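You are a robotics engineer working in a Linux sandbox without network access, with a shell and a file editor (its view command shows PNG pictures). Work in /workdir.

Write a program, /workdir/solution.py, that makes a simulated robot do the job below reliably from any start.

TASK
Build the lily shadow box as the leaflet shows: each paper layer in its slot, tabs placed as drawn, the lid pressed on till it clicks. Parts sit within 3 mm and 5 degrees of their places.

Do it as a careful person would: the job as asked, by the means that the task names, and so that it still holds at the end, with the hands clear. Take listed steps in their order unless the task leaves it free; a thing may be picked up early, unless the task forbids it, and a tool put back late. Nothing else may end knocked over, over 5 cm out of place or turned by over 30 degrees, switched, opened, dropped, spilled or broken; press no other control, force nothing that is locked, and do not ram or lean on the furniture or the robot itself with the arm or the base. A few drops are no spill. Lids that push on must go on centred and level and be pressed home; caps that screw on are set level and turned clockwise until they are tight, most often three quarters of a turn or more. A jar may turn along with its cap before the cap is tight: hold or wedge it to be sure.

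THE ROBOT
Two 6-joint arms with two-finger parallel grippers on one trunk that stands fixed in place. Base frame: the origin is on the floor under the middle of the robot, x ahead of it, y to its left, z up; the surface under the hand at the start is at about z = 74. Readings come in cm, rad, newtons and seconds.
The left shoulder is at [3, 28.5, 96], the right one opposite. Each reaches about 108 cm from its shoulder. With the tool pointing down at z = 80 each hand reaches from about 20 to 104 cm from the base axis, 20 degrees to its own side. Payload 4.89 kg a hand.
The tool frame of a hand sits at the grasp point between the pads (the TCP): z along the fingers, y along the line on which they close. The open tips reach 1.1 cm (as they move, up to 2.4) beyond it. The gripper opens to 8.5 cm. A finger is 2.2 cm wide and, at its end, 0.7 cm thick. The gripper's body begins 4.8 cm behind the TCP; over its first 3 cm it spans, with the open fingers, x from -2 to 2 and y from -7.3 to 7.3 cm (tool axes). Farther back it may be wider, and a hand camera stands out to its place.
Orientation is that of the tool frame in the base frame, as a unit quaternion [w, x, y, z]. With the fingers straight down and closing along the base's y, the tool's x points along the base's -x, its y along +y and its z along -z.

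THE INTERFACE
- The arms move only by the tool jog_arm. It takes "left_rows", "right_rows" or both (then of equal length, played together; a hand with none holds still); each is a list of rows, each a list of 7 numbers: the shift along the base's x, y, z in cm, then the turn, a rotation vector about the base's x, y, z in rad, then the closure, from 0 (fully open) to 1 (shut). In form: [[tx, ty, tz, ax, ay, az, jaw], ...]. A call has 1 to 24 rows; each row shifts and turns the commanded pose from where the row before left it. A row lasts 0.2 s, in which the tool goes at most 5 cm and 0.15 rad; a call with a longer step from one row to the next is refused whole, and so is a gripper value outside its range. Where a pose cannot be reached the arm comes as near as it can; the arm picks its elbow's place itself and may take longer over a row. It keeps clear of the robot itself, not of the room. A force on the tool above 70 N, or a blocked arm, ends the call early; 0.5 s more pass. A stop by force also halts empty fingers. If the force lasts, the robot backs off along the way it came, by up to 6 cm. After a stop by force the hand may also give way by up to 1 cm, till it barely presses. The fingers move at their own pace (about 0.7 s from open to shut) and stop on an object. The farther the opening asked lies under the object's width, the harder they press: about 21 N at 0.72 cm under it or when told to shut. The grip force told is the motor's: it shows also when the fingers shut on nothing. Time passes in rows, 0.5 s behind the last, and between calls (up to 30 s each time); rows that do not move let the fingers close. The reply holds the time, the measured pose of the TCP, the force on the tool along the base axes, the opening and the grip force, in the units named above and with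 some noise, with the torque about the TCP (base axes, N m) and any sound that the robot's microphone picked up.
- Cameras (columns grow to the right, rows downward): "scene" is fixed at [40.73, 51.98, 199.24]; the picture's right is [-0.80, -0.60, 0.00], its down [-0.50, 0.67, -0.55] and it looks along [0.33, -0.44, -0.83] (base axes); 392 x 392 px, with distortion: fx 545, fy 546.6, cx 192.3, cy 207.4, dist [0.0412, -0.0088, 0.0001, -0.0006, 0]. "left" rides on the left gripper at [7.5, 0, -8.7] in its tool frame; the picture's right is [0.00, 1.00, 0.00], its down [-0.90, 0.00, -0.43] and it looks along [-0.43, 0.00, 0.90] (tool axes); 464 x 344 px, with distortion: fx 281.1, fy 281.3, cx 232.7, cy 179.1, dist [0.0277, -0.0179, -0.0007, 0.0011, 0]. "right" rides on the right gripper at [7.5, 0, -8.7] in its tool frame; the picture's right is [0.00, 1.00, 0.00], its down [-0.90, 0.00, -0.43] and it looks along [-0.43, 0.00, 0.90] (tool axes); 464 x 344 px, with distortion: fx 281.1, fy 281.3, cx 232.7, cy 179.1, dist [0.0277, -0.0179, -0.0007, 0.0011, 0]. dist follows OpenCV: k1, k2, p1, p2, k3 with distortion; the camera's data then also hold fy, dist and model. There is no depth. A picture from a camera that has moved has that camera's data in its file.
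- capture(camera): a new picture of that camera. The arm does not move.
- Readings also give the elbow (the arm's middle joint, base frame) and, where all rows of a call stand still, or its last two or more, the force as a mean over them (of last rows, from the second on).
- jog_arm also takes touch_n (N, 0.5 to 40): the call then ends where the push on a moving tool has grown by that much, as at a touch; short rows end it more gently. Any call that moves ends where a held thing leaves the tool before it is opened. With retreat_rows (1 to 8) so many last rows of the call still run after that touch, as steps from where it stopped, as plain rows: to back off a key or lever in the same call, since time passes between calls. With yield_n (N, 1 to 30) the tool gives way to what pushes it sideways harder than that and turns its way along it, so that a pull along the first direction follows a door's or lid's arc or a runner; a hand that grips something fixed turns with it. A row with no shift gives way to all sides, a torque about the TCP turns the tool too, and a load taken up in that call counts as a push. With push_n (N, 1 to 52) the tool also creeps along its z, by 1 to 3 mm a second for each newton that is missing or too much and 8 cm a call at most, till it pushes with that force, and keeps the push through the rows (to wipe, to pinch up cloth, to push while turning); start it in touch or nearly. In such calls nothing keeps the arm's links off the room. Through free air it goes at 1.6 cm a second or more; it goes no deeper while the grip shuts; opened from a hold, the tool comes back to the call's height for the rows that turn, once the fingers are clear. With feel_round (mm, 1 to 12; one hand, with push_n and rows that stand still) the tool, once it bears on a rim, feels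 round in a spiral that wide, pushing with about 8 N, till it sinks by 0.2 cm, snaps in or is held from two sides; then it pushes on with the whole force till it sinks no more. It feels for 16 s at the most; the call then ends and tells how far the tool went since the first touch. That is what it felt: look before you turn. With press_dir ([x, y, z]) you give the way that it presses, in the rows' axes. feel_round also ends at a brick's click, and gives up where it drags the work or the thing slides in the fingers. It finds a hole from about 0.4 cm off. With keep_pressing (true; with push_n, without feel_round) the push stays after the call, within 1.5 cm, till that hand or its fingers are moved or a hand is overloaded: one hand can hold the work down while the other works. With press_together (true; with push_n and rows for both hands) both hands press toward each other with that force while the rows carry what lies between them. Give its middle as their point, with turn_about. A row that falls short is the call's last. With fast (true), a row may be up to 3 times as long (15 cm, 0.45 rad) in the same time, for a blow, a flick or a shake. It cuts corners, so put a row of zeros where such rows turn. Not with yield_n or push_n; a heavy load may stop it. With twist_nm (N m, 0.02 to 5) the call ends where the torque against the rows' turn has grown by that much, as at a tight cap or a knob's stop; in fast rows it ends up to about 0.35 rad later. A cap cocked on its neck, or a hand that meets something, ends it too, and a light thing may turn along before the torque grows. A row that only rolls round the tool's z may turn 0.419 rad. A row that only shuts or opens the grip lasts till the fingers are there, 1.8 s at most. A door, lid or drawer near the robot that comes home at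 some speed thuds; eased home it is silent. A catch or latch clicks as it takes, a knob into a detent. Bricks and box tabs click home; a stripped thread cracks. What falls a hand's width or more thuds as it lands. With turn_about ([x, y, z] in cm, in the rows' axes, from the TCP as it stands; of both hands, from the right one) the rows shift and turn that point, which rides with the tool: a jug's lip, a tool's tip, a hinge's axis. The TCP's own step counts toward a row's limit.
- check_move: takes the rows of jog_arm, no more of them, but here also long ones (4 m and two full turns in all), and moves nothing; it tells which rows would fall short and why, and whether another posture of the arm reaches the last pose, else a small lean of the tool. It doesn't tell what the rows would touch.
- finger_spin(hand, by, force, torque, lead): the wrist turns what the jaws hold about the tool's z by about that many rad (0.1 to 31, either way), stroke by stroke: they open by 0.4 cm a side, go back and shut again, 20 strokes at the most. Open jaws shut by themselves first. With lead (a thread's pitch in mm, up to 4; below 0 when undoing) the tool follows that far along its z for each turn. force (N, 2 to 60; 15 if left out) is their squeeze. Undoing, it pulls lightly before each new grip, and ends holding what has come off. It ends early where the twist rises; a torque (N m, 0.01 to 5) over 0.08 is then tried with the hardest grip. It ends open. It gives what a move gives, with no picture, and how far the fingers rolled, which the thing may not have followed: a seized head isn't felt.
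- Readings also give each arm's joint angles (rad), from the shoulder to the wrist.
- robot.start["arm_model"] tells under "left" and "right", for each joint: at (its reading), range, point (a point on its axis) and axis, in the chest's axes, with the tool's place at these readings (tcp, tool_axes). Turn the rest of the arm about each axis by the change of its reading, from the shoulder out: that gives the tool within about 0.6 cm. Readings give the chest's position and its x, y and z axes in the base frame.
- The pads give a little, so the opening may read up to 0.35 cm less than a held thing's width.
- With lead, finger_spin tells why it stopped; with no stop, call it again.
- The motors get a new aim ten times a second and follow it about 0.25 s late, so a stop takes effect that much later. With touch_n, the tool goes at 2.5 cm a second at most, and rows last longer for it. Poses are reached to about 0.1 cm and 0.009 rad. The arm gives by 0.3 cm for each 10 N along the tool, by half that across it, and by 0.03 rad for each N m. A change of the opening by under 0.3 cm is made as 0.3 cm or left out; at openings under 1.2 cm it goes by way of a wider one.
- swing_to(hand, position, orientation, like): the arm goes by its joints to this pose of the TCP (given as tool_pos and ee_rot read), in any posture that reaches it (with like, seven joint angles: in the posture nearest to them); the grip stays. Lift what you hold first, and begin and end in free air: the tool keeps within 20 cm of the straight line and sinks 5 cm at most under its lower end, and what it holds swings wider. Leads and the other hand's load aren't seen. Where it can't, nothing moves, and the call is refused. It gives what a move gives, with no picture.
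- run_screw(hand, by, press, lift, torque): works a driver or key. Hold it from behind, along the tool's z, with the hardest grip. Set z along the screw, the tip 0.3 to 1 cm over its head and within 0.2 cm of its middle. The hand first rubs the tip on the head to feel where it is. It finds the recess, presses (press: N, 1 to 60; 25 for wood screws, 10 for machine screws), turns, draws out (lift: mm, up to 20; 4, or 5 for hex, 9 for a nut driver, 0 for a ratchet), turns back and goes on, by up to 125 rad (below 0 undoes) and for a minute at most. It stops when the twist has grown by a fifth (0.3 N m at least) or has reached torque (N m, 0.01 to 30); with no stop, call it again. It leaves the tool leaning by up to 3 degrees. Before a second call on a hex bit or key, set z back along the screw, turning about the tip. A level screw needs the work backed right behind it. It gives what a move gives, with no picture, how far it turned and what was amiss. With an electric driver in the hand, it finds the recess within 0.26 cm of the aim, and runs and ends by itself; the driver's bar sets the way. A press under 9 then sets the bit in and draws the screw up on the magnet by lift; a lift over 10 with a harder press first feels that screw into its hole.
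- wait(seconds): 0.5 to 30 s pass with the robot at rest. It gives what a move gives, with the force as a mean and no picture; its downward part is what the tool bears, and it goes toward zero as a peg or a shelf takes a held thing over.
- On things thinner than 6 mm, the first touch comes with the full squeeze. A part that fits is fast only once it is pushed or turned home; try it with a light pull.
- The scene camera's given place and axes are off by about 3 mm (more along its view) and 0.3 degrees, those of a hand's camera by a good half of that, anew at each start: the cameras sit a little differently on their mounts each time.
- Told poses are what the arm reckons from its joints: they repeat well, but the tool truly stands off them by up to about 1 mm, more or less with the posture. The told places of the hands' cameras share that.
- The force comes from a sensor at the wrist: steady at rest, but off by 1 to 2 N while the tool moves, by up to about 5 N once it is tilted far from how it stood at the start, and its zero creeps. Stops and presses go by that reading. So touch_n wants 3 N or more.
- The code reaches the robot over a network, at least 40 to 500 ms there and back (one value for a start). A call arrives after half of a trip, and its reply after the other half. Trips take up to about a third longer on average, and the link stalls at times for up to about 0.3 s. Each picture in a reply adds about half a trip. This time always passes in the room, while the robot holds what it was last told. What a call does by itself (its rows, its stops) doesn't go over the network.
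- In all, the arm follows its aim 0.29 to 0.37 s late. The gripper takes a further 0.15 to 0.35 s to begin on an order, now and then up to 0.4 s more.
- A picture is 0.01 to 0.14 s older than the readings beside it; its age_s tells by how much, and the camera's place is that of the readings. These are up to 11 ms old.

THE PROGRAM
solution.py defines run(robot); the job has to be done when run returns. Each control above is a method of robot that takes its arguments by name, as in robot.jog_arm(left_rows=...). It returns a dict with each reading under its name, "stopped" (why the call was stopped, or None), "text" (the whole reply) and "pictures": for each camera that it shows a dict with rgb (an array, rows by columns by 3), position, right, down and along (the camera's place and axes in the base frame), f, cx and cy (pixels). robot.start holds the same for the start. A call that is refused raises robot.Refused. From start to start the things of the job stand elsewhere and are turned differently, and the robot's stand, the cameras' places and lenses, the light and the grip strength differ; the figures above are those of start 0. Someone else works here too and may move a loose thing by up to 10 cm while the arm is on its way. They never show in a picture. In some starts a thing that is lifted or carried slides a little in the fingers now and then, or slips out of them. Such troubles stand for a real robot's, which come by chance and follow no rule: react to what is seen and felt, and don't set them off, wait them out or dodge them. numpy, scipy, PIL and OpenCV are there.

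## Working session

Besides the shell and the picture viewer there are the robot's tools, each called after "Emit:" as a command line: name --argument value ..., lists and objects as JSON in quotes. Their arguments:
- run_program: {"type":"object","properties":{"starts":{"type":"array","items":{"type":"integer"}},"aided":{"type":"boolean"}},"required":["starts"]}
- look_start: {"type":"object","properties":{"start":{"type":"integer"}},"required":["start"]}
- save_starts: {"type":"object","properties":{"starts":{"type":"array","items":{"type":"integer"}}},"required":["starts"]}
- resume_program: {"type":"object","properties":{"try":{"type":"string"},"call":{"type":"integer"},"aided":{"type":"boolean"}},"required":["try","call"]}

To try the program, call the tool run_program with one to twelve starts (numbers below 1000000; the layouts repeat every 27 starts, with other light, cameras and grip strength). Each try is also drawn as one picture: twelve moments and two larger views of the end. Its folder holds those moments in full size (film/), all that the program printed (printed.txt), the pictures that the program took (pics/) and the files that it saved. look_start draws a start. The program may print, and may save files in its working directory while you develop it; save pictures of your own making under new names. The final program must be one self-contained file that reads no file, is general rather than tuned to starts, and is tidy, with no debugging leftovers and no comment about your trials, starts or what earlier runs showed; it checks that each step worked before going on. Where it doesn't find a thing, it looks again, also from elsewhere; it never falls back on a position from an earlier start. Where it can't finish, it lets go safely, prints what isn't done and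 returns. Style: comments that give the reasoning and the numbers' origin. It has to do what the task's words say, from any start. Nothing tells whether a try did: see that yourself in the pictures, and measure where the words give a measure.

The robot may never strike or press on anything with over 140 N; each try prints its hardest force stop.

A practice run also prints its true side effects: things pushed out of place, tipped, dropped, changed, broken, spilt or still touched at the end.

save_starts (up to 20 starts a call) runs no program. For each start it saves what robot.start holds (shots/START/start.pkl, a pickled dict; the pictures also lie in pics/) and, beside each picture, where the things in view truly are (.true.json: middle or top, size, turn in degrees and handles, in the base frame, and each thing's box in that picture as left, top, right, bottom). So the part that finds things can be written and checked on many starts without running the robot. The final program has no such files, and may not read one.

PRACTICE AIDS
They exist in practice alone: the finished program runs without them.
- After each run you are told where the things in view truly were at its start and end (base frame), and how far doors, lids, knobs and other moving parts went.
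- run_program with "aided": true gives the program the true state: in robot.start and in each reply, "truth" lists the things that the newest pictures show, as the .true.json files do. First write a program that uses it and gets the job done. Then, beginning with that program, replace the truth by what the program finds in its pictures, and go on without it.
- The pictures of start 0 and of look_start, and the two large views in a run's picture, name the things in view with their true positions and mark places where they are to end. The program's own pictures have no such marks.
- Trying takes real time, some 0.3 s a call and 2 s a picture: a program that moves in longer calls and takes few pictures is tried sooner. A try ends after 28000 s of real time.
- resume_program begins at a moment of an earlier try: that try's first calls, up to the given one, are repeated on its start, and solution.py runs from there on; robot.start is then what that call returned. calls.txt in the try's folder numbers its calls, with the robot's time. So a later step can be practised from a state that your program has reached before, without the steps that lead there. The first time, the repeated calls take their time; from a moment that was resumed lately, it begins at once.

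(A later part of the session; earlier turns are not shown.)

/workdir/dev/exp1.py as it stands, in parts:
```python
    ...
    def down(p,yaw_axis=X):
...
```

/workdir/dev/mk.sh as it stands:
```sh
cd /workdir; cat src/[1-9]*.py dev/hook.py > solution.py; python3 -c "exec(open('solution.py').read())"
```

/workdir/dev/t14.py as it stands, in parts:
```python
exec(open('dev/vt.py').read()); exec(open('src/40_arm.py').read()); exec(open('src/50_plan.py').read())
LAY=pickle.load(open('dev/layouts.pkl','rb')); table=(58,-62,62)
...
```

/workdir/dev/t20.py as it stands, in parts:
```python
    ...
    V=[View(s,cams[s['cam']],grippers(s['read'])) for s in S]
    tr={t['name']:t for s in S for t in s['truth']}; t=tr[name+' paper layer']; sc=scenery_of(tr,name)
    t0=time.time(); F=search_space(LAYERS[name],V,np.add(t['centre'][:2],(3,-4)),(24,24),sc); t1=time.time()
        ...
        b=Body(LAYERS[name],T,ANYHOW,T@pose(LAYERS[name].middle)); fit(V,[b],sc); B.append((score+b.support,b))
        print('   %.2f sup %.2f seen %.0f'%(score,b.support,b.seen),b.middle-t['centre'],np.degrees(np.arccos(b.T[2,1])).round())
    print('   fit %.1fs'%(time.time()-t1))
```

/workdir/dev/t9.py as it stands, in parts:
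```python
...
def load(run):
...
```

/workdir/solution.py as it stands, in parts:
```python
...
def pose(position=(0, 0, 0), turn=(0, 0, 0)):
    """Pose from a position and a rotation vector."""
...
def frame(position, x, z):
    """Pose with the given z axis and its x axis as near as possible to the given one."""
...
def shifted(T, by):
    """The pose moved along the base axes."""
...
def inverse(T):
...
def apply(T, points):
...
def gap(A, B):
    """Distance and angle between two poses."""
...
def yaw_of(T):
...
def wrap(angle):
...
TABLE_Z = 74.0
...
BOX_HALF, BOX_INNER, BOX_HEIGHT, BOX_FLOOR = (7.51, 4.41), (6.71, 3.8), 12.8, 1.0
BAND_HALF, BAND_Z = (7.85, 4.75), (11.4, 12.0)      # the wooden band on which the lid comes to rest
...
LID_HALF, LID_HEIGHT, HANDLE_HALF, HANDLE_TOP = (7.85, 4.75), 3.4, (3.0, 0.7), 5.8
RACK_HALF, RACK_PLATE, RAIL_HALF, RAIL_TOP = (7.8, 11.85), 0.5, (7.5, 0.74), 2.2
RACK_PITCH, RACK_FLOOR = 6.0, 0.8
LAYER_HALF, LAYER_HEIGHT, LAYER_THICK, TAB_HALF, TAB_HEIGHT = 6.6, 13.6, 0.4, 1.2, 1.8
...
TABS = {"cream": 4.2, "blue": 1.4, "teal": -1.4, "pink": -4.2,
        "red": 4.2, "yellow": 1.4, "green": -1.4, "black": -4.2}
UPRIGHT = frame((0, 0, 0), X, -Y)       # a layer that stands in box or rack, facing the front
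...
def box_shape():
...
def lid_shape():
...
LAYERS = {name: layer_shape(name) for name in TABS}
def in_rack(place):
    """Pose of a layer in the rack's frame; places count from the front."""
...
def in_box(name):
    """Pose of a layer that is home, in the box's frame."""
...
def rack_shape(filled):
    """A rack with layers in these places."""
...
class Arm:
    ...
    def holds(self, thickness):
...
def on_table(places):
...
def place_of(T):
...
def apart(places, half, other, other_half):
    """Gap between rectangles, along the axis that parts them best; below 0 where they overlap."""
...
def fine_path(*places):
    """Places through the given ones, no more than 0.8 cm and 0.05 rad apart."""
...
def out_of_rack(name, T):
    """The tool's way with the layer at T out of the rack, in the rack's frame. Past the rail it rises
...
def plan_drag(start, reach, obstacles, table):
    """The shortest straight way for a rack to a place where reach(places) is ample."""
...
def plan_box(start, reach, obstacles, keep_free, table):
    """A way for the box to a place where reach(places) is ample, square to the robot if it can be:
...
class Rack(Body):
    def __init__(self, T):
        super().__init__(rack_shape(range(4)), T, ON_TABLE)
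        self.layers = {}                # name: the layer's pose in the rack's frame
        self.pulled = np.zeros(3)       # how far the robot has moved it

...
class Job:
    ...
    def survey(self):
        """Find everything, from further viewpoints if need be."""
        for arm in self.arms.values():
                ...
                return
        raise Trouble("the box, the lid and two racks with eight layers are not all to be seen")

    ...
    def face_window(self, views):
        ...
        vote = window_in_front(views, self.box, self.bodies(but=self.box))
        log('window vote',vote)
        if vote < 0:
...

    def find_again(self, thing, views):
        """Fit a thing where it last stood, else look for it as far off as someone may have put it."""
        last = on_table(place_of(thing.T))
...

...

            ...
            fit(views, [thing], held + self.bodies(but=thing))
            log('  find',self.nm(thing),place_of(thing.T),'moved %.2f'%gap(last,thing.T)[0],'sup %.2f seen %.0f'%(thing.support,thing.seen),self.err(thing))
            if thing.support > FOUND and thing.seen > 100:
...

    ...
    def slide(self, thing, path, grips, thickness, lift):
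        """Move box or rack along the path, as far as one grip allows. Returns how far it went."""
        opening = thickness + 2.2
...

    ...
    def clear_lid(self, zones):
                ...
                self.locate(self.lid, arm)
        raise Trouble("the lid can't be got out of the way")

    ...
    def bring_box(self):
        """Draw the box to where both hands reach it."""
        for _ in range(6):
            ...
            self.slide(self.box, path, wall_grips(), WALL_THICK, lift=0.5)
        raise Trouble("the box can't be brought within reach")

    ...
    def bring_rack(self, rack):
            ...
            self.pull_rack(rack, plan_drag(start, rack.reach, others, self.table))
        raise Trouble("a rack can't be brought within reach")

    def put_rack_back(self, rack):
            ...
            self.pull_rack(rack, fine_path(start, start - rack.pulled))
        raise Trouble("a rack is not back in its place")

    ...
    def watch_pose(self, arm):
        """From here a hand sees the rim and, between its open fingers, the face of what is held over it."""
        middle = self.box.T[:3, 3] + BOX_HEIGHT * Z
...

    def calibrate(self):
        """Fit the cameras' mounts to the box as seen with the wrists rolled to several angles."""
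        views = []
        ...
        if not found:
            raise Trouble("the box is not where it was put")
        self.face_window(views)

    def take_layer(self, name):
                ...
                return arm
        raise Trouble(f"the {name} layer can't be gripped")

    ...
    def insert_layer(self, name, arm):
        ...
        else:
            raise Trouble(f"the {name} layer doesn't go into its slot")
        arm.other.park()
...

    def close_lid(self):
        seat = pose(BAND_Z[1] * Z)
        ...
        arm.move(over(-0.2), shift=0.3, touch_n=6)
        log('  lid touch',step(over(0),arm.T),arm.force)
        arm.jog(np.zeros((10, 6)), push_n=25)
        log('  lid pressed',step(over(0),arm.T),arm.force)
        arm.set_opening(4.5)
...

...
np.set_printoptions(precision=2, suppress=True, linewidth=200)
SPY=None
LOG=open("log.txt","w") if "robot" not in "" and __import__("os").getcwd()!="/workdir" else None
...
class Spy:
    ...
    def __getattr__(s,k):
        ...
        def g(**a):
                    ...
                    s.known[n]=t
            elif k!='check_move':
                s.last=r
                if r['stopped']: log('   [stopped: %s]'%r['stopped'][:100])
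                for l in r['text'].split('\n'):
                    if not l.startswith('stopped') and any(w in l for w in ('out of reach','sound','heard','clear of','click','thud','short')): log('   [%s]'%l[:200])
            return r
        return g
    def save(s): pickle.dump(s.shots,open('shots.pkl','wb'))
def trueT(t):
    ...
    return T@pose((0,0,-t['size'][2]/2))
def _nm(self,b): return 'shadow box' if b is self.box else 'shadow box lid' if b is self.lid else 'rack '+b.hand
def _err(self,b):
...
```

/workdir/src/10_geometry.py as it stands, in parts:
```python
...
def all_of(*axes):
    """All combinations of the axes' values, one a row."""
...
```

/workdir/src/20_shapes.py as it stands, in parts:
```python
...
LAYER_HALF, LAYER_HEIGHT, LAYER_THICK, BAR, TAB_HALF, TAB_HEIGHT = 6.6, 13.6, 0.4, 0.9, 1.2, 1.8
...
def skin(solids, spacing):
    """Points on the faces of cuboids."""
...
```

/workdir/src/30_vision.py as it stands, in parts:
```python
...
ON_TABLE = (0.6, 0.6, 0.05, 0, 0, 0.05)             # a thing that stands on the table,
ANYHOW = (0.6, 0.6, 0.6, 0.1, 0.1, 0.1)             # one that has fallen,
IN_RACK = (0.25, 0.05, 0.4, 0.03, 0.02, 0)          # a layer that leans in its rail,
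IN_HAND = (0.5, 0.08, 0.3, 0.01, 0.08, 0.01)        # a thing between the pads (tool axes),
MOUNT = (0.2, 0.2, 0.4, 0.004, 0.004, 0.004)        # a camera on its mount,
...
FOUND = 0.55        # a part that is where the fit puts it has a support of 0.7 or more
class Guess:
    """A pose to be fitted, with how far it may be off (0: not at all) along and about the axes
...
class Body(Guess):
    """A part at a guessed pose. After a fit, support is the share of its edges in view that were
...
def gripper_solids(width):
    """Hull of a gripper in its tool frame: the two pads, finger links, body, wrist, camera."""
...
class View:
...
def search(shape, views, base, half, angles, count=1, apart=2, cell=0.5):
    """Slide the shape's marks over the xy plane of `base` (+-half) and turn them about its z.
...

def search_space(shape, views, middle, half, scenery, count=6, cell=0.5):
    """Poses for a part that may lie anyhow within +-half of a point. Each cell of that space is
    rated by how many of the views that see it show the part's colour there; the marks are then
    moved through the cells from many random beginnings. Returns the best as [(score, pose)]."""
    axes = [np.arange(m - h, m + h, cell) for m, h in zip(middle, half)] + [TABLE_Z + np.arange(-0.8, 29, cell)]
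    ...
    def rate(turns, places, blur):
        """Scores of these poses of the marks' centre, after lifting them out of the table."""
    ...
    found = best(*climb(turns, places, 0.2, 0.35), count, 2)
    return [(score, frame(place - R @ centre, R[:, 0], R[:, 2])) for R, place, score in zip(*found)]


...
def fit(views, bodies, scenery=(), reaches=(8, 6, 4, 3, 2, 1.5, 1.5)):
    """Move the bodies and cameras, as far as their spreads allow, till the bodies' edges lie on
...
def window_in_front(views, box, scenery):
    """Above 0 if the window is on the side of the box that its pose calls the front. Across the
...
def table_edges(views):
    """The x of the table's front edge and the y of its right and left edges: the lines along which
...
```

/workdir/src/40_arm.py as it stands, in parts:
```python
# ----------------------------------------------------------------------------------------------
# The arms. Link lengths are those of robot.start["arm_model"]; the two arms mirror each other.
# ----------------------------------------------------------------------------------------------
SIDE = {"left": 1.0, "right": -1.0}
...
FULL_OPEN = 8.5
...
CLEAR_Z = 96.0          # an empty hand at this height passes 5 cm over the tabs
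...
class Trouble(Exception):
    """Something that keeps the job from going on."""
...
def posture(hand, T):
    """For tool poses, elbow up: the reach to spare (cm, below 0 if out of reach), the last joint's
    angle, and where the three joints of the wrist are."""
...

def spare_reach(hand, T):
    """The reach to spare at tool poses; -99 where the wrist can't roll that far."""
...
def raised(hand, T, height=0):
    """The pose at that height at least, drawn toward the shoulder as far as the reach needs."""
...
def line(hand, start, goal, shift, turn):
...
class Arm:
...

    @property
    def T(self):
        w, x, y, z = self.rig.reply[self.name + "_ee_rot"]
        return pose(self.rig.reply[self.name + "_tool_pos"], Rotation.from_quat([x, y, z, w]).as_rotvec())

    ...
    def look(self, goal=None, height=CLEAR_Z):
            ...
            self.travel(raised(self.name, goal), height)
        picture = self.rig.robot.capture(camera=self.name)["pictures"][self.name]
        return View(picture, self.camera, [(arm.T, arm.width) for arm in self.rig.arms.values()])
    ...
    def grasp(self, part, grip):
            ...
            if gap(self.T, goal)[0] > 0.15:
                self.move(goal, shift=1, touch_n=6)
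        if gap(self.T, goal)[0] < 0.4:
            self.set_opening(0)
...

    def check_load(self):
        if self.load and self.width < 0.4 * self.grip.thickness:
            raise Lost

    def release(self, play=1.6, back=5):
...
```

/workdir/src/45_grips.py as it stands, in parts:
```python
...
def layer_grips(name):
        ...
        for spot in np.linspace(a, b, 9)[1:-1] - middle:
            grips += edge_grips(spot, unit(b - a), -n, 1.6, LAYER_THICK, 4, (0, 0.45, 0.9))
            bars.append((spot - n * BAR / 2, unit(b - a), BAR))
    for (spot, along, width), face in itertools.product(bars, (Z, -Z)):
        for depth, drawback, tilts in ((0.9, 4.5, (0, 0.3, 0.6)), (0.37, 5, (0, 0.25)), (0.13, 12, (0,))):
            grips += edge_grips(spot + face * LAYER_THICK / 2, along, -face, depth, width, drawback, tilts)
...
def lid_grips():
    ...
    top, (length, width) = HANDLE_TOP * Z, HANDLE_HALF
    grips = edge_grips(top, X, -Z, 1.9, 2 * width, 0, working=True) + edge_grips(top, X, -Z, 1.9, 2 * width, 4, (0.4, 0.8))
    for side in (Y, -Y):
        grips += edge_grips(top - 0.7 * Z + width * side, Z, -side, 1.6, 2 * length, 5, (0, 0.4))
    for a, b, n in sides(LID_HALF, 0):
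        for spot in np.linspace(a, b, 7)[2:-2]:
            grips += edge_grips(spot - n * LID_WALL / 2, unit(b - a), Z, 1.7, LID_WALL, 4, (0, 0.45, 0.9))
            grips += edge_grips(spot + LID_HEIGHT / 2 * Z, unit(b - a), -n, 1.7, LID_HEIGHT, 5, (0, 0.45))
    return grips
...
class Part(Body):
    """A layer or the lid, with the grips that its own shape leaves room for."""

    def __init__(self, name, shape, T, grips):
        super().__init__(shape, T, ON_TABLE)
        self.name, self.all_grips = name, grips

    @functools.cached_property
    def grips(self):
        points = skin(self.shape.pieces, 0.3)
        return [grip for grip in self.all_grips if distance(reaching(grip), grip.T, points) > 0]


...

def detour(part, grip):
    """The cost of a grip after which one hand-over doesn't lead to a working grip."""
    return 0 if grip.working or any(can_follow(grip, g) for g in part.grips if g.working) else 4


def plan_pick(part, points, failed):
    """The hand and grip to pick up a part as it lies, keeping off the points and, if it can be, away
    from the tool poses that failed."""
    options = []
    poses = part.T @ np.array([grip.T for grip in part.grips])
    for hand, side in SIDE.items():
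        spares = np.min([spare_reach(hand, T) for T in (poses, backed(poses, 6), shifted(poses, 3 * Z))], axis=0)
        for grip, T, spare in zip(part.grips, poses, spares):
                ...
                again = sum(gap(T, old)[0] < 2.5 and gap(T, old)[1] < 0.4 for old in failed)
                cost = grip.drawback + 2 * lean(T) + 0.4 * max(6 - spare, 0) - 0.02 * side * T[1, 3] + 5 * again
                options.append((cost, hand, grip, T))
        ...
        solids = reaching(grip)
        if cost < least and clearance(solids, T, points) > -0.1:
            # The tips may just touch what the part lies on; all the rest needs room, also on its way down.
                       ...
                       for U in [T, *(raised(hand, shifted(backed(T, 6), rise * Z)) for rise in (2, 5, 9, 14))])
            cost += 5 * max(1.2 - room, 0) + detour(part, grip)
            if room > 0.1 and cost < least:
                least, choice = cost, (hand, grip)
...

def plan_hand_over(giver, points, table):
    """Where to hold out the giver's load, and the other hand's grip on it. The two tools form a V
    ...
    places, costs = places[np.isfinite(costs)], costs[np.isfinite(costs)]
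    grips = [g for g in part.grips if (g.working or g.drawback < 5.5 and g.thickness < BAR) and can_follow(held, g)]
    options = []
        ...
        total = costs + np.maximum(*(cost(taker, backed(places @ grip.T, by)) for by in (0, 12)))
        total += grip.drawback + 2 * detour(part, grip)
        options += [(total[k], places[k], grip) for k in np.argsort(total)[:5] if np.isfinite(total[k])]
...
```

```bash
cd /workdir; python3 - <<'E'
p='src/45_grips.py'; s=open(p).read()
s=s.replace('''    """A layer or the lid, with the grips that its own shape leaves room for."""

    def __init__(self, name, shape, T, grips):
        super().__init__(shape, T, ON_TABLE)
        self.name, self.all_grips = name, grips

    @functools.cached_property
    def grips(self):
        points = skin(self.shape.pieces, 0.3)
        return [grip for grip in self.all_grips if distance(reaching(grip), grip.T, points) > 0]
''','''    """A layer or the lid, with its poses in the finished box and the grips that its shape leaves room for."""

    def __init__(self, name, shape, T, homes, grips):
        super().__init__(shape, T, ON_TABLE)
        self.name, self.homes = name, homes
        self.grips = [grip for grip in grips if distance(reaching(grip), grip.T, shape.points) > 0]
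''')
s=s.replace('''def plan_pick(part, points, failed):
    """The hand and grip to pick up a part as it lies, keeping off the points and, if it can be, away
    from the tool poses that failed."""''','''def plan_pick(part, hands, works, points, failed):
    """The hand and grip to pick up a part as it lies, keeping off the points and, if it can be, away
    from the tool poses that failed. works(hand, grip) tells whether no hand-over has to follow."""''')
s=s.replace('''    for hand, side in SIDE.items():
        spares''','''    for hand in hands:
        spares''').replace("0.02 * side * T[1, 3]","0.02 * SIDE[hand] * T[1, 3]")
s=s.replace('''clearance(solids, T, points) > -0.1:''','''clearance(solids, T, points) > -0.25:''')
s=s.replace('''+ detour(part, grip)
            if room''','''+ detour(part, hand, grip, works)
            if room''')
s=s.replace('''def detour(part, grip):
    """The cost of a grip after which one hand-over doesn't lead to a working grip."""
    return 0 if grip.working or any(can_follow(grip, g) for g in part.grips if g.working) else 4
''','''def detour(part, hand, grip, works):
    """The cost of the hand-overs, none, one or more, that lead from a grip to one that works."""
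    if works(hand, grip):
        return 0
    other = next(name for name in SIDE if name != hand)
    return 3 if any(works(other, g) and can_follow(grip, g) for g in part.grips) else 7
''')
s=s.replace("def plan_hand_over(giver, points, table):","def plan_hand_over(giver, works, points, table):")
s=s.replace("2 * detour(part, grip)","2 * detour(part, taker.name, grip, works)")
s=s.replace("1.6, LAYER_THICK, 4, (0","1.6, LAYER_THICK, 2, (0").replace("((0.9, 4.5, (0, 0.3, 0.6)), (0.37, 5, (0, 0.25)), (0.13, 12, (0,)))","((0.9, 2.5, (0, 0.3, 0.6)), (0.37, 3, (0, 0.25)), (0.13, 12, (0,)))")
s=s.replace("2 * width, 4, (0.4, 0.8))","2 * width, 2, (0.4, 0.8))").replace("2 * length, 5,","2 * length, 3,").replace("LID_WALL, 4,","LID_WALL, 2,").replace("LID_HEIGHT, 5,","LID_HEIGHT, 3,")
s=s.replace("(g.working or g.drawback < 5.5 and g.thickness < BAR)","(g.working or g.drawback < 4 and g.thickness < BAR)")
open(p,'w').write(s)

p='src/40_arm.py'; s=open(p).read()
s=s.replace('''                self.move(goal, shift=1, touch_n=6)
''','''                self.move(backed(goal, -0.1), shift=1, touch_n=6)
''')
s=s.replace('''    def check_load(self):
        if self.load and self.width < 0.4 * self.grip.thickness:
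            raise Lost
''','''    @property
    def dropped(self):
        return self.load is not None and self.width < 0.4 * self.grip.thickness
''')
open(p,'w').write(s)

p='src/30_vision.py'; s=open(p).read()
s=s.replace('''def search_space(shape, views, middle, half, scenery, count=6, cell=0.5):''','''def search_space(shape, views, middle, half, scenery, guesses, count=8, cell=0.5):''')
s=s.replace('''Returns the best as [(score, pose)]."""''','''Returns the best poses, and the guesses,
    as [(score, pose)]."""''')
s=s.replace('''    return [(score, frame(place - R @ centre, R[:, 0], R[:, 2])) for R, place, score in zip(*found)]
''','''    return ([(score, frame(place - R @ centre, R[:, 0], R[:, 2])) for R, place, score in zip(*found)]
            + [(rate(T[None, :3, :3], apply(T, [centre]), 0.2)[0], T) for T in guesses])
''')
s=s.replace('''IN_RACK = (''','''NEARLY = (0.2, 0.2, 0.2, 0.015, 0.015, 0.015)       # one that was fitted before,
IN_RACK = (''')
open(p,'w').write(s)
E
cat > src/60_job.py <<'E'
# ----------------------------------------------------------------------------------------------
# The job.
# ----------------------------------------------------------------------------------------------
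SEATS = [pose(BAND_Z[1] * Z, turn * Z) for turn in (0, np.pi)]      # the lid on the box, either way round


class Rack(Body):
    def __init__(self, T):
        super().__init__(rack_shape(range(4)), T, ON_TABLE)
        self.layers = {}                # name: the layer's pose in the rack's frame
        self.pulled = np.zeros(3)       # how far the robot has moved it

    @property
    def hand(self):
        return "left" if self.T[1, 3] > 0 else "right"

    def contents(self):
        return [Body(LAYERS[name], self.T @ T, IN_RACK) for name, T in self.layers.items()]

    def reach(self, places, names, slant=1):
        """The reach to spare in lifting these layers out, with the rack at the places."""
        ways = np.array([T for name in names for T in out_of_rack(name, self.layers[name], slant)])
        return spare_reach(self.hand, on_table(places)[..., None, :, :] @ ways).min(axis=-1)


class Job:
    def __init__(self, robot):
        self.rig = Rig(robot)
        self.arms = self.rig.arms
        self.box = self.lid = self.table = None
        self.layer = None               # the one that is out of its rack and not yet home
        self.racks, self.built, self.closed = [], [], False

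    # ---- what stands where -------------------------------------------------------------------

    def free_arms(self):
        return {name: arm for name, arm in self.arms.items() if not arm.load}

    def bodies(self, but=None):
        """All that is on the table, without one thing and what it holds."""
        held = [arm.load for arm in self.arms.values()]
        bodies = [part for part in (self.lid, self.layer) if part and part is not but and part not in held]
        if but is not self.box:
            bodies += [self.box, *self.layers_in_box()]
        return bodies + [body for rack in self.racks if rack is not but for body in (rack, *rack.contents())]

    def points(self, but=None):
        return np.concatenate([body.points for body in self.bodies(but)])

    def layers_in_box(self):
        return [Body(LAYERS[name], self.box.T @ in_box(name)) for name in self.built]

    def footprints(self, *things):
        return [(place_of(thing.T), RACK_HALF if thing in self.racks else BAND_HALF) for thing in things]

    def overview(self, higher=0):
        """Pictures of the whole table, two by each free hand."""
        views = []
        for arm in self.free_arms().values():
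            arm.other.park()
            arm.set_opening(FULL_OPEN)
            for eye, target in (((58, 30, 120), (79, 28, TABLE_Z)), ((62, 8, 118), (86, 6, TABLE_Z))):
                eye = np.add(eye, (higher, -higher, higher))
                views.append(arm.look(looking(eye * (1, arm.side, 1), np.multiply(target, (1, arm.side, 1)))))
            arm.park()
        return views

    def look_round(self, point):
        """Four close pictures of a point, by the nearer free hand."""
        arm = max(self.free_arms().values(), key=lambda arm: arm.side * point[1])
        arm.other.park()
        eyes = point + [(-17, 0, 24), (-2, 17 * arm.side, 25), (9, 0, 28), (-2, -17 * arm.side, 25)]
        return [arm.look(looking(eye, point), max(CLEAR_Z, point[2] + 16)) for eye in eyes]

    def survey(self):
        """Find everything, from further viewpoints if need be."""
        for arm in self.arms.values():
            arm.camera.mount = Guess(np.eye(4), MOUNT)
        views = []
        for higher in (0, 6, -5):
            views += self.overview(higher)
            if self.find_all(views):
                self.table = table_edges(views)
                log('table',self.table)
                for arm in self.arms.values():
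                    arm.camera.mount = Guess(arm.camera.mount.T)
                return
        raise Trouble("the box, the lid and two racks with eight layers are not all to be seen")

    def find_all(self, views):
        area = pose((80, 0, TABLE_Z)), (22, 54), np.radians(np.arange(-180, 0, 5))
        self.box = Body(box_shape(), search(box_shape(), views, *area)[0][1], ON_TABLE)
        self.lid = Part("lid", lid_shape(), search(lid_shape(), views, *area)[0][1], SEATS, lid_grips())
        self.racks = [Rack(T) for _, T in search(rack_shape(range(4)), views, *area, count=2, apart=14)]
        # Share the colours out among the places in the racks. The layers of a rack all face one way.
        slots = list(itertools.product(self.racks, range(4)))
        facings = np.eye(4), pose(turn=np.pi * Y)
        scores = np.array([[[search(LAYERS[name], views, rack.T @ in_rack(place) @ facing, (0.5, 0.5), [0])[0][0]
                             for facing in facings] for name in TABS] for rack, place in slots])
        colours = linear_sum_assignment(-scores.max(axis=2))[1]
        scores = scores[range(8), colours].reshape(2, 4, 2)
        for (rack, place), colour in zip(slots, colours):
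            facing = facings[scores[self.racks.index(rack)].sum(axis=0).argmax()]
            rack.layers[list(TABS)[colour]] = in_rack(place) @ facing
        layers = [layer for rack in self.racks for layer in rack.contents()]
        fit(views, [self.box, self.lid, *self.racks], layers)
        self.face_window(views)
        return scores.max(axis=2).min() > 0.05 and all(b.support > FOUND for b in (self.box, self.lid, *self.racks))

    def face_window(self, views):
        """The box looks alike from both ends, but for the window."""
        vote = window_in_front(views, self.box, self.bodies(but=self.box))
        log('window vote',vote)
        if vote < 0:
            self.box.place(self.box.T @ pose(turn=np.pi * Z), ON_TABLE)

    def find_again(self, thing, views):
        """Fit a thing where it last stood, else look for it as far off as someone may have put it."""
        last = on_table(place_of(thing.T))
        if thing in self.racks:
            thing.shape = rack_shape([round(T[1, 3] / RACK_PITCH + 1.5) for T in thing.layers.values()])

        def guesses():
            yield last
            for _, T in search(thing.shape, views, last, (13, 13), np.radians(np.arange(-80, 81, 5)), count=3):
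                yield T

        for T in guesses():
            thing.place(T, ON_TABLE)
            held = thing.contents() if thing in self.racks else self.layers_in_box() if thing is self.box else []
            fit(views, [thing], held + self.bodies(but=thing))
            log('  find',self.nm(thing),place_of(thing.T),'moved %.2f'%gap(last,thing.T)[0],'sup %.2f seen %.0f'%(thing.support,thing.seen),self.err(thing))
            if thing.support > FOUND and thing.seen > 100:
                return True
        thing.place(last, ON_TABLE)
        return False

    def locate(self, thing, arm):
        """Look at box or rack from where the hand is, else from above, else from all round.
        Returns whether it stands within 1 cm of where it was thought to."""
        last = thing.T
        if self.find_again(thing, [arm.look()]):
            return gap(last, thing.T)[0] < 1 and gap(last, thing.T)[1] < 0.1
        above = looking(last[:3, 3] + (-16, 4 * arm.side, 42), last[:3, 3])
        if not (self.find_again(thing, [arm.look(above)]) or self.find_again(thing, self.overview())):
            raise Trouble("the box or a rack is no longer to be seen")
        return False

    def fit_fallen(self, part, views, middle, half):
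        """Fit a part that may lie anyhow, also in the box. Returns whether it was found."""
        scenery = self.bodies(but=part)
        solid = np.concatenate([body.points for body in scenery])
        slots = part.homes if part is self.lid else [in_box(name) for name in TABS if name not in self.built]
        options = []
        for score, T in search_space(part.shape, views, middle, half, scenery, [self.box.T @ T for T in slots]):
            body = Body(part.shape, T, ANYHOW, T @ pose(part.shape.middle))
            fit(views, [body], scenery)
            # Nothing lies inside the table or another thing, and nothing hangs in the air.
            overlap = (distances(part.shape.pieces, body.T, solid) < -0.12).sum()
            possible = overlap < 60 and -0.5 < clearance(part.shape.pieces, body.T, solid) < 0.7
            log('     cand %.2f sup %.2f seen %.0f overlap %d'%(score,body.support,body.seen,overlap),possible,self.off(part,body.T))
            options.append(((score + body.support) * (possible and body.seen > 60 and score > 0.02), body))
        worth, body = max(options, key=lambda option: option[0])
        log('  fallen',part.name,'%.2f sup %.2f'%(worth,body.support),body.middle,self.off(part,body.T))
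        if worth > 0 and body.support > FOUND:
            part.place(shifted(body.T, max(TABLE_Z - body.points[:, 2].min(), 0) * Z))
        return worth > 0 and body.support > FOUND

    def find_fallen(self, part):
        """Look for a part near where it last was, then all over the table; first from afar, then closely."""
        area = part.middle[:2], (26, 26)
        part.place(shifted(part.T, (TABLE_Z + 3 - part.middle[2]) * Z))
        views = []
        for higher in (0, 6, -5):
            views += self.overview(higher)
            for thing in (self.box, *self.racks):
                self.find_again(thing, views)
            self.fit_fallen(part, views, *area)
            looked_at = part.middle
            views += self.look_round(looked_at)
            if self.fit_fallen(part, views, *area) and (np.linalg.norm(part.middle - looked_at) < 8 or higher):
                return
            area = (self.table[0] + 24, 0), (28, 64)
        raise Trouble(f"the {part.name} is nowhere to be seen")

    def confirm(self, part, views):
        """Whether a part is where it is thought to be; its pose is refined by the views."""
        part.place(part.T, NEARLY, part.T @ pose(part.shape.middle))
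        fit(views, [part], self.bodies(but=part), reaches=(5, 4, 3, 2, 1.5, 1.5))
        log('  confirm',part.name,'%.2f %.0f'%(part.support,part.seen),part.change,self.off(part,part.T))
        return part.support > FOUND - 0.1

    def sight(self, arm, *others):
        """Fit the arm's load, and other things, in the pictures of both hands, and take the grip as it
        now is. The load may have swung between the pads, so several angles are tried."""
        views, part, fits = [arm.look(), arm.other.look()], arm.load, []
        if arm.dropped:
            raise Lost
        places = [on_table(place_of(thing.T)) for thing in others]
        scenery = [body for body in self.bodies() if body not in others]
        for swing in (0, 0.12, -0.12, 0.25, -0.25, 0.4, -0.4):
            part.place(arm.T @ pose(turn=swing * Y) @ inverse(arm.grip.T), IN_HAND, arm.T)
            for thing, T in zip(others, places):
                thing.place(T, ON_TABLE)
            fit(views, [part, *others], scenery)
            fits.append((part.support, part.T))
            log('  sight',part.name,swing,'%.2f'%part.support,['%.2f'%t.support for t in others],part.change,self.off(part,part.T))
            if part.support > 0.7:
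                break
        support, T = max(fits, key=lambda option: option[0])
        if support < FOUND:
            raise Lost
        part.place(T)
        arm.grip = arm.grip._replace(T=inverse(T) @ arm.T)

    # ---- carrying layers and the lid, and getting them back when they have fallen ------------

    def go(self, arm, goal, margin=1.5):
        """Up, across and down to the goal, at the least height at which hand and load clear all else."""
        if arm.dropped:
            raise Lost
        other, solids = arm.other, gripper_solids(arm.width)
        points = [self.points(), apply(other.T, gripper_skin(round(other.width)))]
        points = np.concatenate(points + ([apply(other.load_pose, other.load.shape.points)] if other.load else []))

        def clear(T):
            return (arm_clearance(arm.name, solids, T, points) > margin
                    and (not arm.load or clearance(arm.load.shape.solids, T @ inverse(arm.grip.T), points) > margin))

        for height in np.arange(min(arm.T[2, 3], goal[2, 3]) if arm.load else CLEAR_Z, 116, 0.7):
            over = [raised(arm.name, T, height) for T in (arm.T, goal)]
            if all(map(clear, line(arm.name, *over, 1.5, 0.1))):
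                break
        else:
            log('  go: no clear height'); over = [raised(arm.name, T, 108) for T in (arm.T, goal)]
        arm.move(*over, goal, shift=3)

    def pick_up(self, part, works):
        """Returns the arm that has got hold of the part, as it lies, and has eased it free."""
        failed = []
        for _ in range(6):
            choice = plan_pick(part, self.free_arms(), works, self.points(but=part), failed)
            if choice:
                arm, grip = self.arms[choice[0]], choice[1]
                log('  pick',part.name,arm.name,'thick',grip.thickness,'drawback %.1f'%grip.drawback,grip.T[:3,3],'lean %.2f'%lean(part.T@grip.T))
                failed.append(part.T @ grip.T)
                arm.other.park()
                arm.set_opening(grip.thickness + PLAY)
                self.go(arm, backed(part.T @ grip.T, 6))
                if self.confirm(part, [arm.look()]) and arm.grasp(part, grip):
                    arm.load, arm.grip = part, grip
                    free = plan_lift(arm.name, part, grip, self.points())
                    log('  lift',free[:3,3]-arm.T[:3,3],arm.width)
                    arm.move(free, shift=0.8, touch_n=12)
                    if gap(arm.T, free)[0] < 0.5:
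                        return arm
                    arm.release()
                log('  PICK FAILED',arm.width)
                arm.move(raised(arm.name, arm.T, CLEAR_Z + 6))
            else: log('  NO GRIP')
            self.find_fallen(part)
        raise Trouble(f"the {part.name} can't be picked up")

    def hand_over(self, giver, works):
        part, taker = giver.load, giver.other
        T, grip = plan_hand_over(giver, works, self.points(), self.table)
        log('  hand over',apply(T,part.shape.middle),'lean %.2f %.2f'%(lean(T@giver.grip.T),lean(T@grip.T)),'to',grip.thickness,'%.1f'%grip.drawback,grip.working)
        taker.park()
        self.go(giver, T @ giver.grip.T)
        taker.set_opening(grip.thickness + PLAY + 0.6)
        self.go(taker, backed(T @ grip.T, 12))
        self.sight(giver)
        taker.move(backed(part.T @ grip.T, 4), shift=2, touch_n=10)
        self.sight(giver)
        if not taker.grasp(part, grip):
            log('  HAND OVER FAILED',taker.width)
            raise Lost
        taker.load, taker.grip = part, grip
        giver.release(back=12)
        giver.park()
        return taker

    def fetch(self, part, rise=None):
        """Get a part that lies anyhow into a working grip; with a rise, into one that reaches so far over
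        its home. Returns the arm."""

        def works(hand, grip):
            return grip.working and (rise is None or max(self.reach_over(hand, home @ grip.T, rise) for home in part.homes) > 0.3)

        arm = self.pick_up(part, works)
        for _ in range(4):
            if works(arm.name, arm.grip):
                return arm
            arm = self.hand_over(arm, works)
        raise Lost

    def reach_over(self, hand, T, rise):
        return spare_reach(hand, self.box.T @ shifted(T, rise * Z))

    def set_down(self, arm, zones=()):
        """Put the load on a free part of the table, the tool straight down, and let it go."""
        part, tool = arm.load, frame((0, 0, 0), X, -Z)
        points = apply(tool @ inverse(arm.grip.T), part.shape.points)
        tool[:3, 3] = -np.array([*(points.min(axis=0) + points.max(axis=0))[:2] / 2, points[:, 2].min()])
        half = LID_HALF if part is self.lid and arm.grip.working else (9, 9)     # anything else will tip over
        standing = self.footprints(self.box, *self.racks, *([] if part is self.lid else [self.lid]))
        start = np.array([*apply(arm.load_pose, part.shape.middle)[:2], yaw_of(arm.T)])
        goal = on_table(plan_set_down(arm.name, tool, start, half, standing, list(zones), self.table)) @ tool
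        log('  set down',part.name,goal[:3,3])
        arm.other.park()
        self.go(arm, shifted(goal, 2 * Z))
        for _ in range(2):
            if arm.T[2, 3] > goal[2, 3] + 0.2:
                arm.move(goal, shift=0.5, touch_n=6)
        part.place(arm.load_pose)
        arm.release(play=3, back=8)

    def let_go(self):
        """Empty both hands: what is still held is set down."""
        self.rig.call("wait", seconds=1)
        for arm in self.arms.values():
            if arm.load and not arm.dropped:
                if arm.other.load is None:
                    arm.other.release(back=10)
                try:
                    self.set_down(arm)
                except Lost:
                    pass
            if arm.load:
                log('LOST',arm.load.name,arm.T[:3,3])
                arm.load.place(arm.load_pose)
                arm.release(play=3, back=3)
        for arm in self.arms.values():
            arm.move(raised(arm.name, arm.T, CLEAR_Z + 10))
            arm.park()

    # ---- making room: the arms reach only the near part of the table from straight above -----

    def slide(self, thing, path, grips, lift):
        """Move box or rack along the path, as far as one grip allows. Returns how far it went."""
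        hand, grip, count = plan_slide(self.free_arms(), grips, path, self.points(but=thing))
        arm = self.arms[hand]
        log('slide',self.nm(thing),hand,count,len(path),path[0],path[-1])
        arm.other.park()
        arm.set_opening(grip.thickness + PLAY + 0.4)
        arm.travel(raised(hand, backed(thing.T @ grip.T, 16)))
        arm.move(backed(thing.T @ grip.T, 6), shift=2, touch_n=8)
        in_place = self.locate(thing, arm)
        before = place_of(thing.T)
        if in_place and arm.grasp(thing, grip):
            poses = [shifted(T, lift * Z) @ grip.T for T in [thing.T, *on_table(path[1:count])]]
            arm.follow(poses, touch_n=20)
            arm.move(shifted(arm.T, (poses[-1][2, 3] - lift - arm.T[2, 3]) * Z), shift=0.3)
            thing.place(arm.T @ inverse(grip.T), ON_TABLE)
            arm.release(play=PLAY + 0.4 + grip.thickness - arm.width, back=6)
            self.locate(thing, arm)
        if arm.T[2, 3] < CLEAR_Z:
            arm.move(raised(hand, backed(arm.T, 10)))
        moved = place_of(thing.T) - before
        return np.array([*moved[:2], wrap(moved[2])])

    def clear_lid(self, zones):
        """Set the lid aside if it lies in one of the zones ([(place, half)]), or anyhow but flat on the table."""
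        for _ in range(6):
            flat = self.lid.T[2, 2] > 0.99 and self.lid.T[2, 3] < TABLE_Z + 0.5
            if self.closed or flat and min(apart(place_of(self.lid.T), LID_HALF, *zone) for zone in zones) > 1.4:
                return
            # A rack that is yet to be pulled nearer needs room for that, and for the hand at its side.
            later = [(place_of(rack.T) - (3, 0, 0), np.add(RACK_HALF, (7, 3))) for rack in self.racks
                     if rack.layers and rack.reach(place_of(rack.T), rack.layers) < 1]
            try:
                arm = self.fetch(self.lid)
                self.set_down(arm, zones + later)
                if self.find_again(self.lid, [arm.look()]):
                    continue
            except Lost:
                self.let_go()
            self.find_fallen(self.lid)
        raise Trouble("the lid can't be got out of the way")

    def box_reach(self, places):
        """The reach to spare with a layer over its slot. Either hand may have to bring any layer, but
        only the usual one has to have the camera on the usual side."""
        over = {name: on_table(places) @ shifted(in_box(name), (RIM_RISE + 2.5) * Z) @ tab_grips(name)[0].T for name in TABS}
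        return np.min([posture(hand, T).spare + 1 for hand in SIDE for T in over.values()]
                      + [spare_reach(rack.hand, over[name]) for rack in self.racks for name in rack.layers], axis=0)

    def bring_box(self):
        """Draw the box to where both hands reach it."""
        for _ in range(6):
            start = place_of(self.box.T)
            if self.box_reach(start) > 1.3 and abs(np.cos(start[2])) < 0.6:
                return
            path = plan_box(start, self.box_reach, self.footprints(*self.racks), self.table)
            if self.lid not in [arm.load for arm in self.arms.values()]:
                self.clear_lid([(place, BAND_HALF) for place in path[::-2]])
            self.slide(self.box, path, box_grips(), lift=0.5)
        raise Trouble("the box can't be brought within reach")

    def pull_rack(self, rack, path):
        self.clear_lid([(place, RACK_HALF) for place in path[::-2]])
        outer = [grip for grip in rack_grips() if (rack.T @ grip.T)[1, 2] * SIDE[rack.hand] < 0]
        rack.pulled += self.slide(rack, path, outer, lift=0)

    def bring_rack(self, rack, name):
        """If the layer is out of reach, pull the rack so near that all in it are within."""
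        for _ in range(5):
            start = place_of(rack.T)
            if rack.reach(start, [name]) > 0.7:
                return
            others = self.footprints(self.box, *(other for other in self.racks if other is not rack))
            self.pull_rack(rack, plan_drag(start, lambda places: rack.reach(places, rack.layers), others, self.table))
        raise Trouble("a rack can't be brought within reach")

    def put_rack_back(self, rack):
        for _ in range(4):
            if np.hypot(*rack.pulled[:2]) < 2 and abs(rack.pulled[2]) < 0.2:
                return
            start = place_of(rack.T)
            self.pull_rack(rack, fine_path(start, start - rack.pulled))
        raise Trouble("a rack is not back in its place")

    # ---- building ----------------------------------------------------------------------------

    def watch_pose(self, arm):
        """From here a hand sees the rim and, between its open fingers, the face of what is held over it."""
        middle = self.box.T[:3, 3] + BOX_HEIGHT * Z
        return looking(middle + (-26, 7 * arm.side, 16), middle + 3 * Z)

    def calibrate(self):
        """Fit the cameras' mounts to the box as seen with the wrists rolled to several angles."""
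        views = []
        for arm in self.arms.values():
            arm.other.park()
            arm.set_opening(FULL_OPEN)
            arm.camera.mount = Guess(np.eye(4), MOUNT)
            views += [arm.look(self.box.T @ frame((2 * sign, 0, 26), sign * X, -Z)) for sign in (1, -1)]
            views.append(arm.look(self.watch_pose(arm)))
        found = self.find_again(self.box, views)
        for arm in self.arms.values():
            arm.camera.mount = Guess(arm.camera.mount.T)
        if not found:
            raise Trouble("the box is not where it was put")
        self.face_window(views)

    def hold_over_box(self, arm, T):
        """Carry the load to T in the box's frame, and sight both. If the box has been moved, follow it."""
        watcher = arm.other
        for _ in range(4):
            watcher.park()
            self.go(arm, raised(arm.name, self.box.T @ T @ arm.grip.T), margin=2)
            watcher.set_opening(FULL_OPEN)
            watcher.travel(self.watch_pose(watcher))
            last = self.box.T
            self.sight(arm, self.box)
            if self.box.support > FOUND and gap(last, self.box.T)[0] < 1:
                return
            self.box.place(last)
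            self.locate(self.box, watcher)
            self.bring_box()
        raise Trouble("the box doesn't stay in its place")

    def off_home(self, part, T):
        """How far a part at T is from home, along its own axes, at its worst corners."""
        corners = all_of(*np.transpose(part.shape.solids[0]))
        offs = [apply(inverse(self.box.T @ home) @ T, corners) - corners for home in part.homes]
        return min((off[np.abs(off).argmax(axis=0), range(3)] for off in offs), key=np.linalg.norm)

    def is_home(self, part):
        """Whether both hands' cameras, from where they are, show the part in its place in the box."""
        views = [arm.look() for arm in self.arms.values()]
        home = min((self.box.T @ home for home in part.homes), key=lambda T: gap(T, part.T)[1])
        self.box.place(on_table(place_of(self.box.T)), ON_TABLE)
        part.place(home, (0.4, 0.4, 0.4, 0.005, 0.005, 0.01))
        fit(views, [self.box, part], self.layers_in_box(), reaches=(6, 4, 3, 2, 1.5, 1.5))
        log('  home?',part.name,'%.2f %.0f box %.2f'%(part.support,part.seen,self.box.support),self.off_home(part,part.T))
        return min(part.support, self.box.support) > FOUND and np.abs(self.off_home(part, part.T)).max() < 0.35

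    def take_from_rack(self, rack, name):
        """Returns the arm that has lifted the layer out of its rack, or None if it isn't in its rail."""
        grip = tab_grips(name)[0]
        for _ in range(6):
            self.bring_rack(rack, name)
            arm = self.arms[rack.hand]
            arm.other.park()
            arm.set_opening(grip.thickness + PLAY + 0.4)
            arm.travel(raised(arm.name, backed(rack.T @ rack.layers[name] @ grip.T, 4)))
            if self.locate(rack, arm):
                break
        slant = next((slant for slant in (0, 0.3, 0.6) if rack.reach(place_of(rack.T), [name], slant) > 0.7), 1)
        way = [rack.T @ T for T in out_of_rack(name, rack.layers[name], slant)]
        self.layer = Part(name + " layer", LAYERS[name], rack.T @ rack.layers.pop(name), [in_box(name)], layer_grips(name))
        if not arm.grasp(self.layer, grip):
            raise Lost
        arm.load, arm.grip = self.layer, grip
        log('took',name,slant,arm.width)
        arm.move(way[1], shift=1)
        arm.move(way[2], shift=3)
        return arm

    def insert_layer(self, arm):
        """Bring the layer's foot over its slot, feel it in, look whether it is in the right one, and
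        lower it till it stands."""
        layer, home = arm.load, arm.load.homes[0]

        def over(rise):
            return self.box.T @ shifted(home, rise * Z) @ arm.grip.T

        def off():
            return self.off_home(layer, arm.load_pose)

        self.hold_over_box(arm, shifted(home, (RIM_RISE + 3.9) * Z))
        for _ in range(6):
            arm.move(over(RIM_RISE + 2.5))
            arm.move(over(RIM_RISE + 0.6), shift=1, touch_n=5)
            self.sight(arm, self.box)
            for _ in range(5):
                log('    off',off())
                if abs(off()[0]) < 0.06 and abs(off()[2]) < 0.1:
                    break
                arm.move(over(RIM_RISE + 0.6))
            arm.move(shifted(arm.T, -2.2 * Z), shift=0.3, touch_n=5)
            log('    entered',off(),arm.force)
            self.sight(arm, self.box)
            if off()[1] < RIM_RISE - 0.8 and abs(off()[2]) < 0.35:
                break
            arm.move(shifted(arm.T, (RIM_RISE + 1 - off()[1]) * Z), shift=1)
        else:
            raise Lost
        arm.other.move(backed(arm.other.T, 11))
        for _ in range(4):
            arm.move(over(-0.15), shift=0.6, touch_n=6)
            log('    down',off(),arm.force)
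            if off()[1] < 0.3:
                break
        layer.place(arm.load_pose)
        arm.release(play=0.9, back=8)
        arm.set_opening(FULL_OPEN)

    def build_in(self, name):
        rack = next(rack for rack in self.racks if name in rack.layers)
        for _ in range(7):
            try:
                self.insert_layer(self.fetch(self.layer, RIM_RISE + 2) if self.layer else self.take_from_rack(rack, name))
                if self.is_home(self.layer):
                    break
            except Lost:
                pass
            self.let_go()
            self.find_fallen(self.layer)
            if np.abs(self.off_home(self.layer, self.layer.T)).max() < 0.35:
                break
        else:
            raise Trouble(f"the {name} layer doesn't go into its slot")
        self.built.append(name)
        self.layer = None

    def press_lid(self, arm):
        """Set the lid on the box, centred and level, and press it home. Returns whether it clicked."""
        seat = max(SEATS, key=lambda T: min(self.reach_over(arm.name, T @ arm.grip.T, 3.5), 2)
                   - 0.1 * abs(posture(arm.name, self.box.T @ T @ arm.grip.T).roll - posture(arm.name, arm.T).roll))

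        def over(rise):
            return self.box.T @ shifted(seat, rise * Z) @ arm.grip.T

        def height():
            return arm.T[2, 3] - over(0)[2, 3]

        self.hold_over_box(arm, shifted(seat, 4.7 * Z))
        clicked = False
        for push in (25, 30, 35, 35):       # it snaps at about 15 N
            arm.move(over(3))
            for _ in range(3):
                arm.move(over(1.3), shift=1, touch_n=5)
                self.sight(arm, self.box)
            arm.move(over(1.3))
            for _ in range(3):
                if height() > 0.35:
                    arm.move(over(-0.2), shift=0.3, touch_n=6)
            log('  lid touch',height(),arm.force)
            if height() < 0.5:              # else it stands on the rim, 0.8 cm up
                arm.jog(np.zeros((10, 6)), push_n=push, press_dir=[0, 0, -1])
                clicked = any(sound in self.rig.reply["text"] for sound in ("snap", "click")) or self.lid_holds(arm)
                log('  lid pressed',height(),arm.force,clicked)
            if clicked:
                self.lid.place(self.box.T @ seat)
                arm.release(play=3, back=8)
                arm.set_opening(FULL_OPEN)
                return True
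        raise Lost

    def lid_holds(self, arm):
        """A light pull: a lid that is fast takes the box's 4.5 N along."""
        start = arm.T
        arm.move(shifted(start, 0.9 * Z), shift=0.3)
        arm.jog(np.zeros((3, 6)))
        pull = arm.force[2]
        arm.move(shifted(start, 0.4 * Z), shift=0.3, touch_n=10)
        return pull < -3.5

    def close_lid(self):
        for _ in range(6):
            try:
                self.closed = self.press_lid(self.fetch(self.lid, 3))
                if not self.is_home(self.lid):
                    log('LID NOT SEEN HOME')
                return
            except Lost:
                self.let_go()
                self.find_fallen(self.lid)
        raise Trouble("the lid doesn't go on")

    def build(self):
        self.survey()
        self.bring_box()
        self.calibrate()
        for name in TABS:
            self.build_in(name)
        self.close_lid()
        for rack in self.racks:
            self.put_rack_back(rack)


def run(robot):
    job = Job(robot)
    try:
        job.build()
    except (Trouble, robot.Refused) as trouble:
        left = [f"{name} layer" for name in TABS if name not in job.built] + ["lid"] * (not job.closed)
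        print(f"Not done: {trouble}. Not in place: {', '.join(left) or 'no part'}.")
    job.let_go()
E
cat > dev/hook.py <<'E'
# ---- development hooks (not part of the final program) ----
import pickle,sys,traceback,os
np.set_printoptions(precision=2, suppress=True, linewidth=200)
SPY=None
LOG=open("log.txt","w") if os.getcwd()!="/workdir" else None
def log(*a): print("%3d"%SPY.n,*a,flush=True,file=LOG)
class Spy:
    def __init__(s,r): s.r=r; s.start=r.start; s.Refused=r.Refused; s.shots=[]; s.last=r.start; s.truth=r.start.get('truth'); s.n=0; s.known={}; s.states=[]
    def __getattr__(s,k):
        f=getattr(s.r,k)
        def g(**a):
            r=f(**a); s.n+=1
            if k=='capture':
                s.truth=r.get('truth')
                fr=sys._getframe(2); tag=fr.f_code.co_name+'<'+fr.f_back.f_code.co_name
                s.shots.append(dict(r['pictures'][a['camera']],cam=a['camera'],tag=tag,call=s.n,truth=r.get('truth'),read={k:v for k,v in s.last.items() if k not in('pictures','text','arm_model','truth')}))
                for t in s.truth or []:
                    n=t['name']
                    if 'rack' in n: n='rack '+('left' if t['centre'][1]>-3 else 'right')
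                    o=s.known.get(n)
                    if o and (np.linalg.norm(np.subtract(o['centre'],t['centre']))>1 or abs(o['tilt']-t['tilt'])>5) and not(n.endswith('layer') and t['tilt']<4) and t['centre'][2]<89.5: log('      TRUTH',n,o['centre'],'->',t['centre'],t['yaw'],t['tilt'])
                    s.known[n]=t
            elif k!='check_move':
                s.last=r
                if r['stopped'] and 'as much as was asked' not in r['stopped']: log('   [stopped: %s]'%r['stopped'][:110])
                for l in r['text'].split('\n'):
                    if not l.startswith('stopped') and any(w in l for w in ('out of reach','sound','heard','clear of','click','thud','short')): log('   [%s]'%l[:200])
            return r
        return g
    def save(s): pickle.dump(s.shots,open('shots.pkl','wb')); pickle.dump(s.states,open('states.pkl','wb'))
def trueT(t):
    c=np.array(t['centre']); T=pose(c,np.radians(t['yaw'])*Z)
    if 'layer' in t['name']: return T@pose((0,0,6.8))@UPRIGHT
    return T@pose((0,0,-t['size'][2]/2))
def _nm(self,b): return 'shadow box' if b is self.box else 'shadow box lid' if b is self.lid else 'rack '+b.hand
def _err(self,b):
    t=SPY.known.get(_nm(self,b))
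    if not t: return ''
    d=place_of(b.T)-place_of(trueT(t)); d[2]=np.degrees(wrap(2*d[2])/2); return 'err %s'%d
def _off(self,p,T):
    t=SPY.known.get('shadow box lid' if p is self.lid else p.name.split()[0]+' paper layer')
    if not t: return ''
    tilt=np.degrees(np.arccos(np.clip(T[2,2 if p is self.lid else 1],-1,1)))
    return 'ERR %s tilt %.0f/%.0f'%(apply(T,p.shape.middle)-t['centre'],tilt,t['tilt'])
Job.nm=_nm; Job.err=_err; Job.off=_off
def _state(job):
    return dict(call=SPY.n,shots=len(SPY.shots),box=job.box.T,lid=job.lid.T,table=job.table,built=list(job.built),closed=job.closed,layer=job.layer and (job.layer.name,job.layer.T),
                racks=[(r.T,dict(r.layers),r.pulled.copy()) for r in job.racks],cams={n:(a.camera.mount.T,a.camera.table_tint,a.closure) for n,a in job.arms.items()})
def _keep(name):
    f=getattr(Job,name)
    def g(self,*a,**k):
        SPY.states.append((name,_state(self))); return f(self,*a,**k)
    setattr(Job,name,g)
for _n in ('find_fallen','pick_up','build_in','close_lid'): _keep(_n)
_run=run
def run(robot):
    global SPY
    SPY=Spy(robot)
    try: _run(SPY)
    except Exception: traceback.print_exc(file=sys.stdout)
    finally: SPY.save()
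E
sed -i 's/^SPY=None/SPY=None/' dev/hook.py; sh dev/mk.sh; python3 - <<'E'
import time
exec(open('/workdir/solution.py').read())
t=time.time()
for n in TABS:
    p=Part(n,LAYERS[n],np.eye(4),[in_box(n)],layer_grips(n)); from collections import Counter
    print(n,len(layer_grips(n)),len(p.grips),Counter((g.thickness,int(g.drawback>10),g.working) for g in p.grips),p.grips[0].drawback,time.time()-t)
p=Part('lid',lid_shape(),np.eye(4),SEATS,lid_grips()); print(len(lid_grips()),Counter((g.thickness,g.working) for g in p.grips))
print(tab_grips('cream')[0],tab_grips('pink')[0], len(rack_grips()), len(box_grips()))
E
```

```text
cream 1332 396 Counter({(0.4, 0, False): 280, (0.9, 1, False): 76, (2.4, 0, False): 28, (0.4, 0, True): 8, (2.4, 1, False): 4}) 0.75 0.2777268886566162
blue 1332 576 Counter({(0.4, 0, False): 280, (0.9, 0, False): 188, (0.9, 1, False): 68, (2.4, 0, False): 28, (0.4, 0, True): 8, (2.4, 1, False): 4}) 0.75 0.5250294208526611
teal 1332 544 Counter({(0.4, 0, False): 280, (0.9, 0, False): 156, (0.9, 1, False): 68, (2.4, 0, False): 28, (0.4, 0, True): 8, (2.4, 1, False): 4}) 0.75 0.7640812397003174
pink 1332 788 Counter({(0.9, 0, False): 392, (0.4, 0, False): 280, (0.9, 1, False): 76, (2.4, 0, False): 28, (0.4, 0, True): 8, (2.4, 1, False): 4}) 0.75 1.0023388862609863
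red 1332 744 Counter({(0.9, 0, False): 348, (0.4, 0, False): 280, (0.9, 1, False): 76, (2.4, 0, False): 28, (0.4, 0, True): 8, (2.4, 1, False): 4}) 0.75 1.241736650466919
yellow 1332 984 Counter({(0.9, 0, False): 596, (0.4, 0, False): 280, (0.9, 1, False): 68, (2.4, 0, False): 28, (0.4, 0, True): 8, (2.4, 1, False): 4}) 0.75 1.4706366062164307
green 1332 688 Counter({(0.9, 0, False): 300, (0.4, 0, False): 280, (0.9, 1, False): 68, (2.4, 0, False): 28, (0.4, 0, True): 8, (2.4, 1, False): 4}) 0.75 1.6958651542663574
black 1332 652 Counter({(0.4, 0, False): 280, (0.9, 0, False): 256, (0.9, 1, False): 76, (2.4, 0, False): 28, (0.4, 0, True): 8, (2.4, 1, False): 4}) 0.75 1.9225757122039795
214 Counter({(0.3, False): 112, (3.4, False): 72, (1.4, False): 8, (6.0, False): 8, (1.4, True): 2})
Grip(T=array([[ 1. , -0. ,  0. ,  3.9],
       [ 0. ,  0. , -1. ,  1.1],
       [ 0. ,  1. ,  0. ,  0. ],
       [ 0. ,  0. ,  0. ,  1. ]]), thickness=0.4, drawback=np.int64(0), working=True) Grip(T=array([[-1. ,  0. , -0. , -4.5],
       [ 0. ,  0. , -1. ,  1.1],
       [ 0. , -1. , -0. ,  0. ],
       [ 0. ,  0. ,  0. ,  1. ]]), thickness=0.4, drawback=np.int64(0), working=True) 8 60
```

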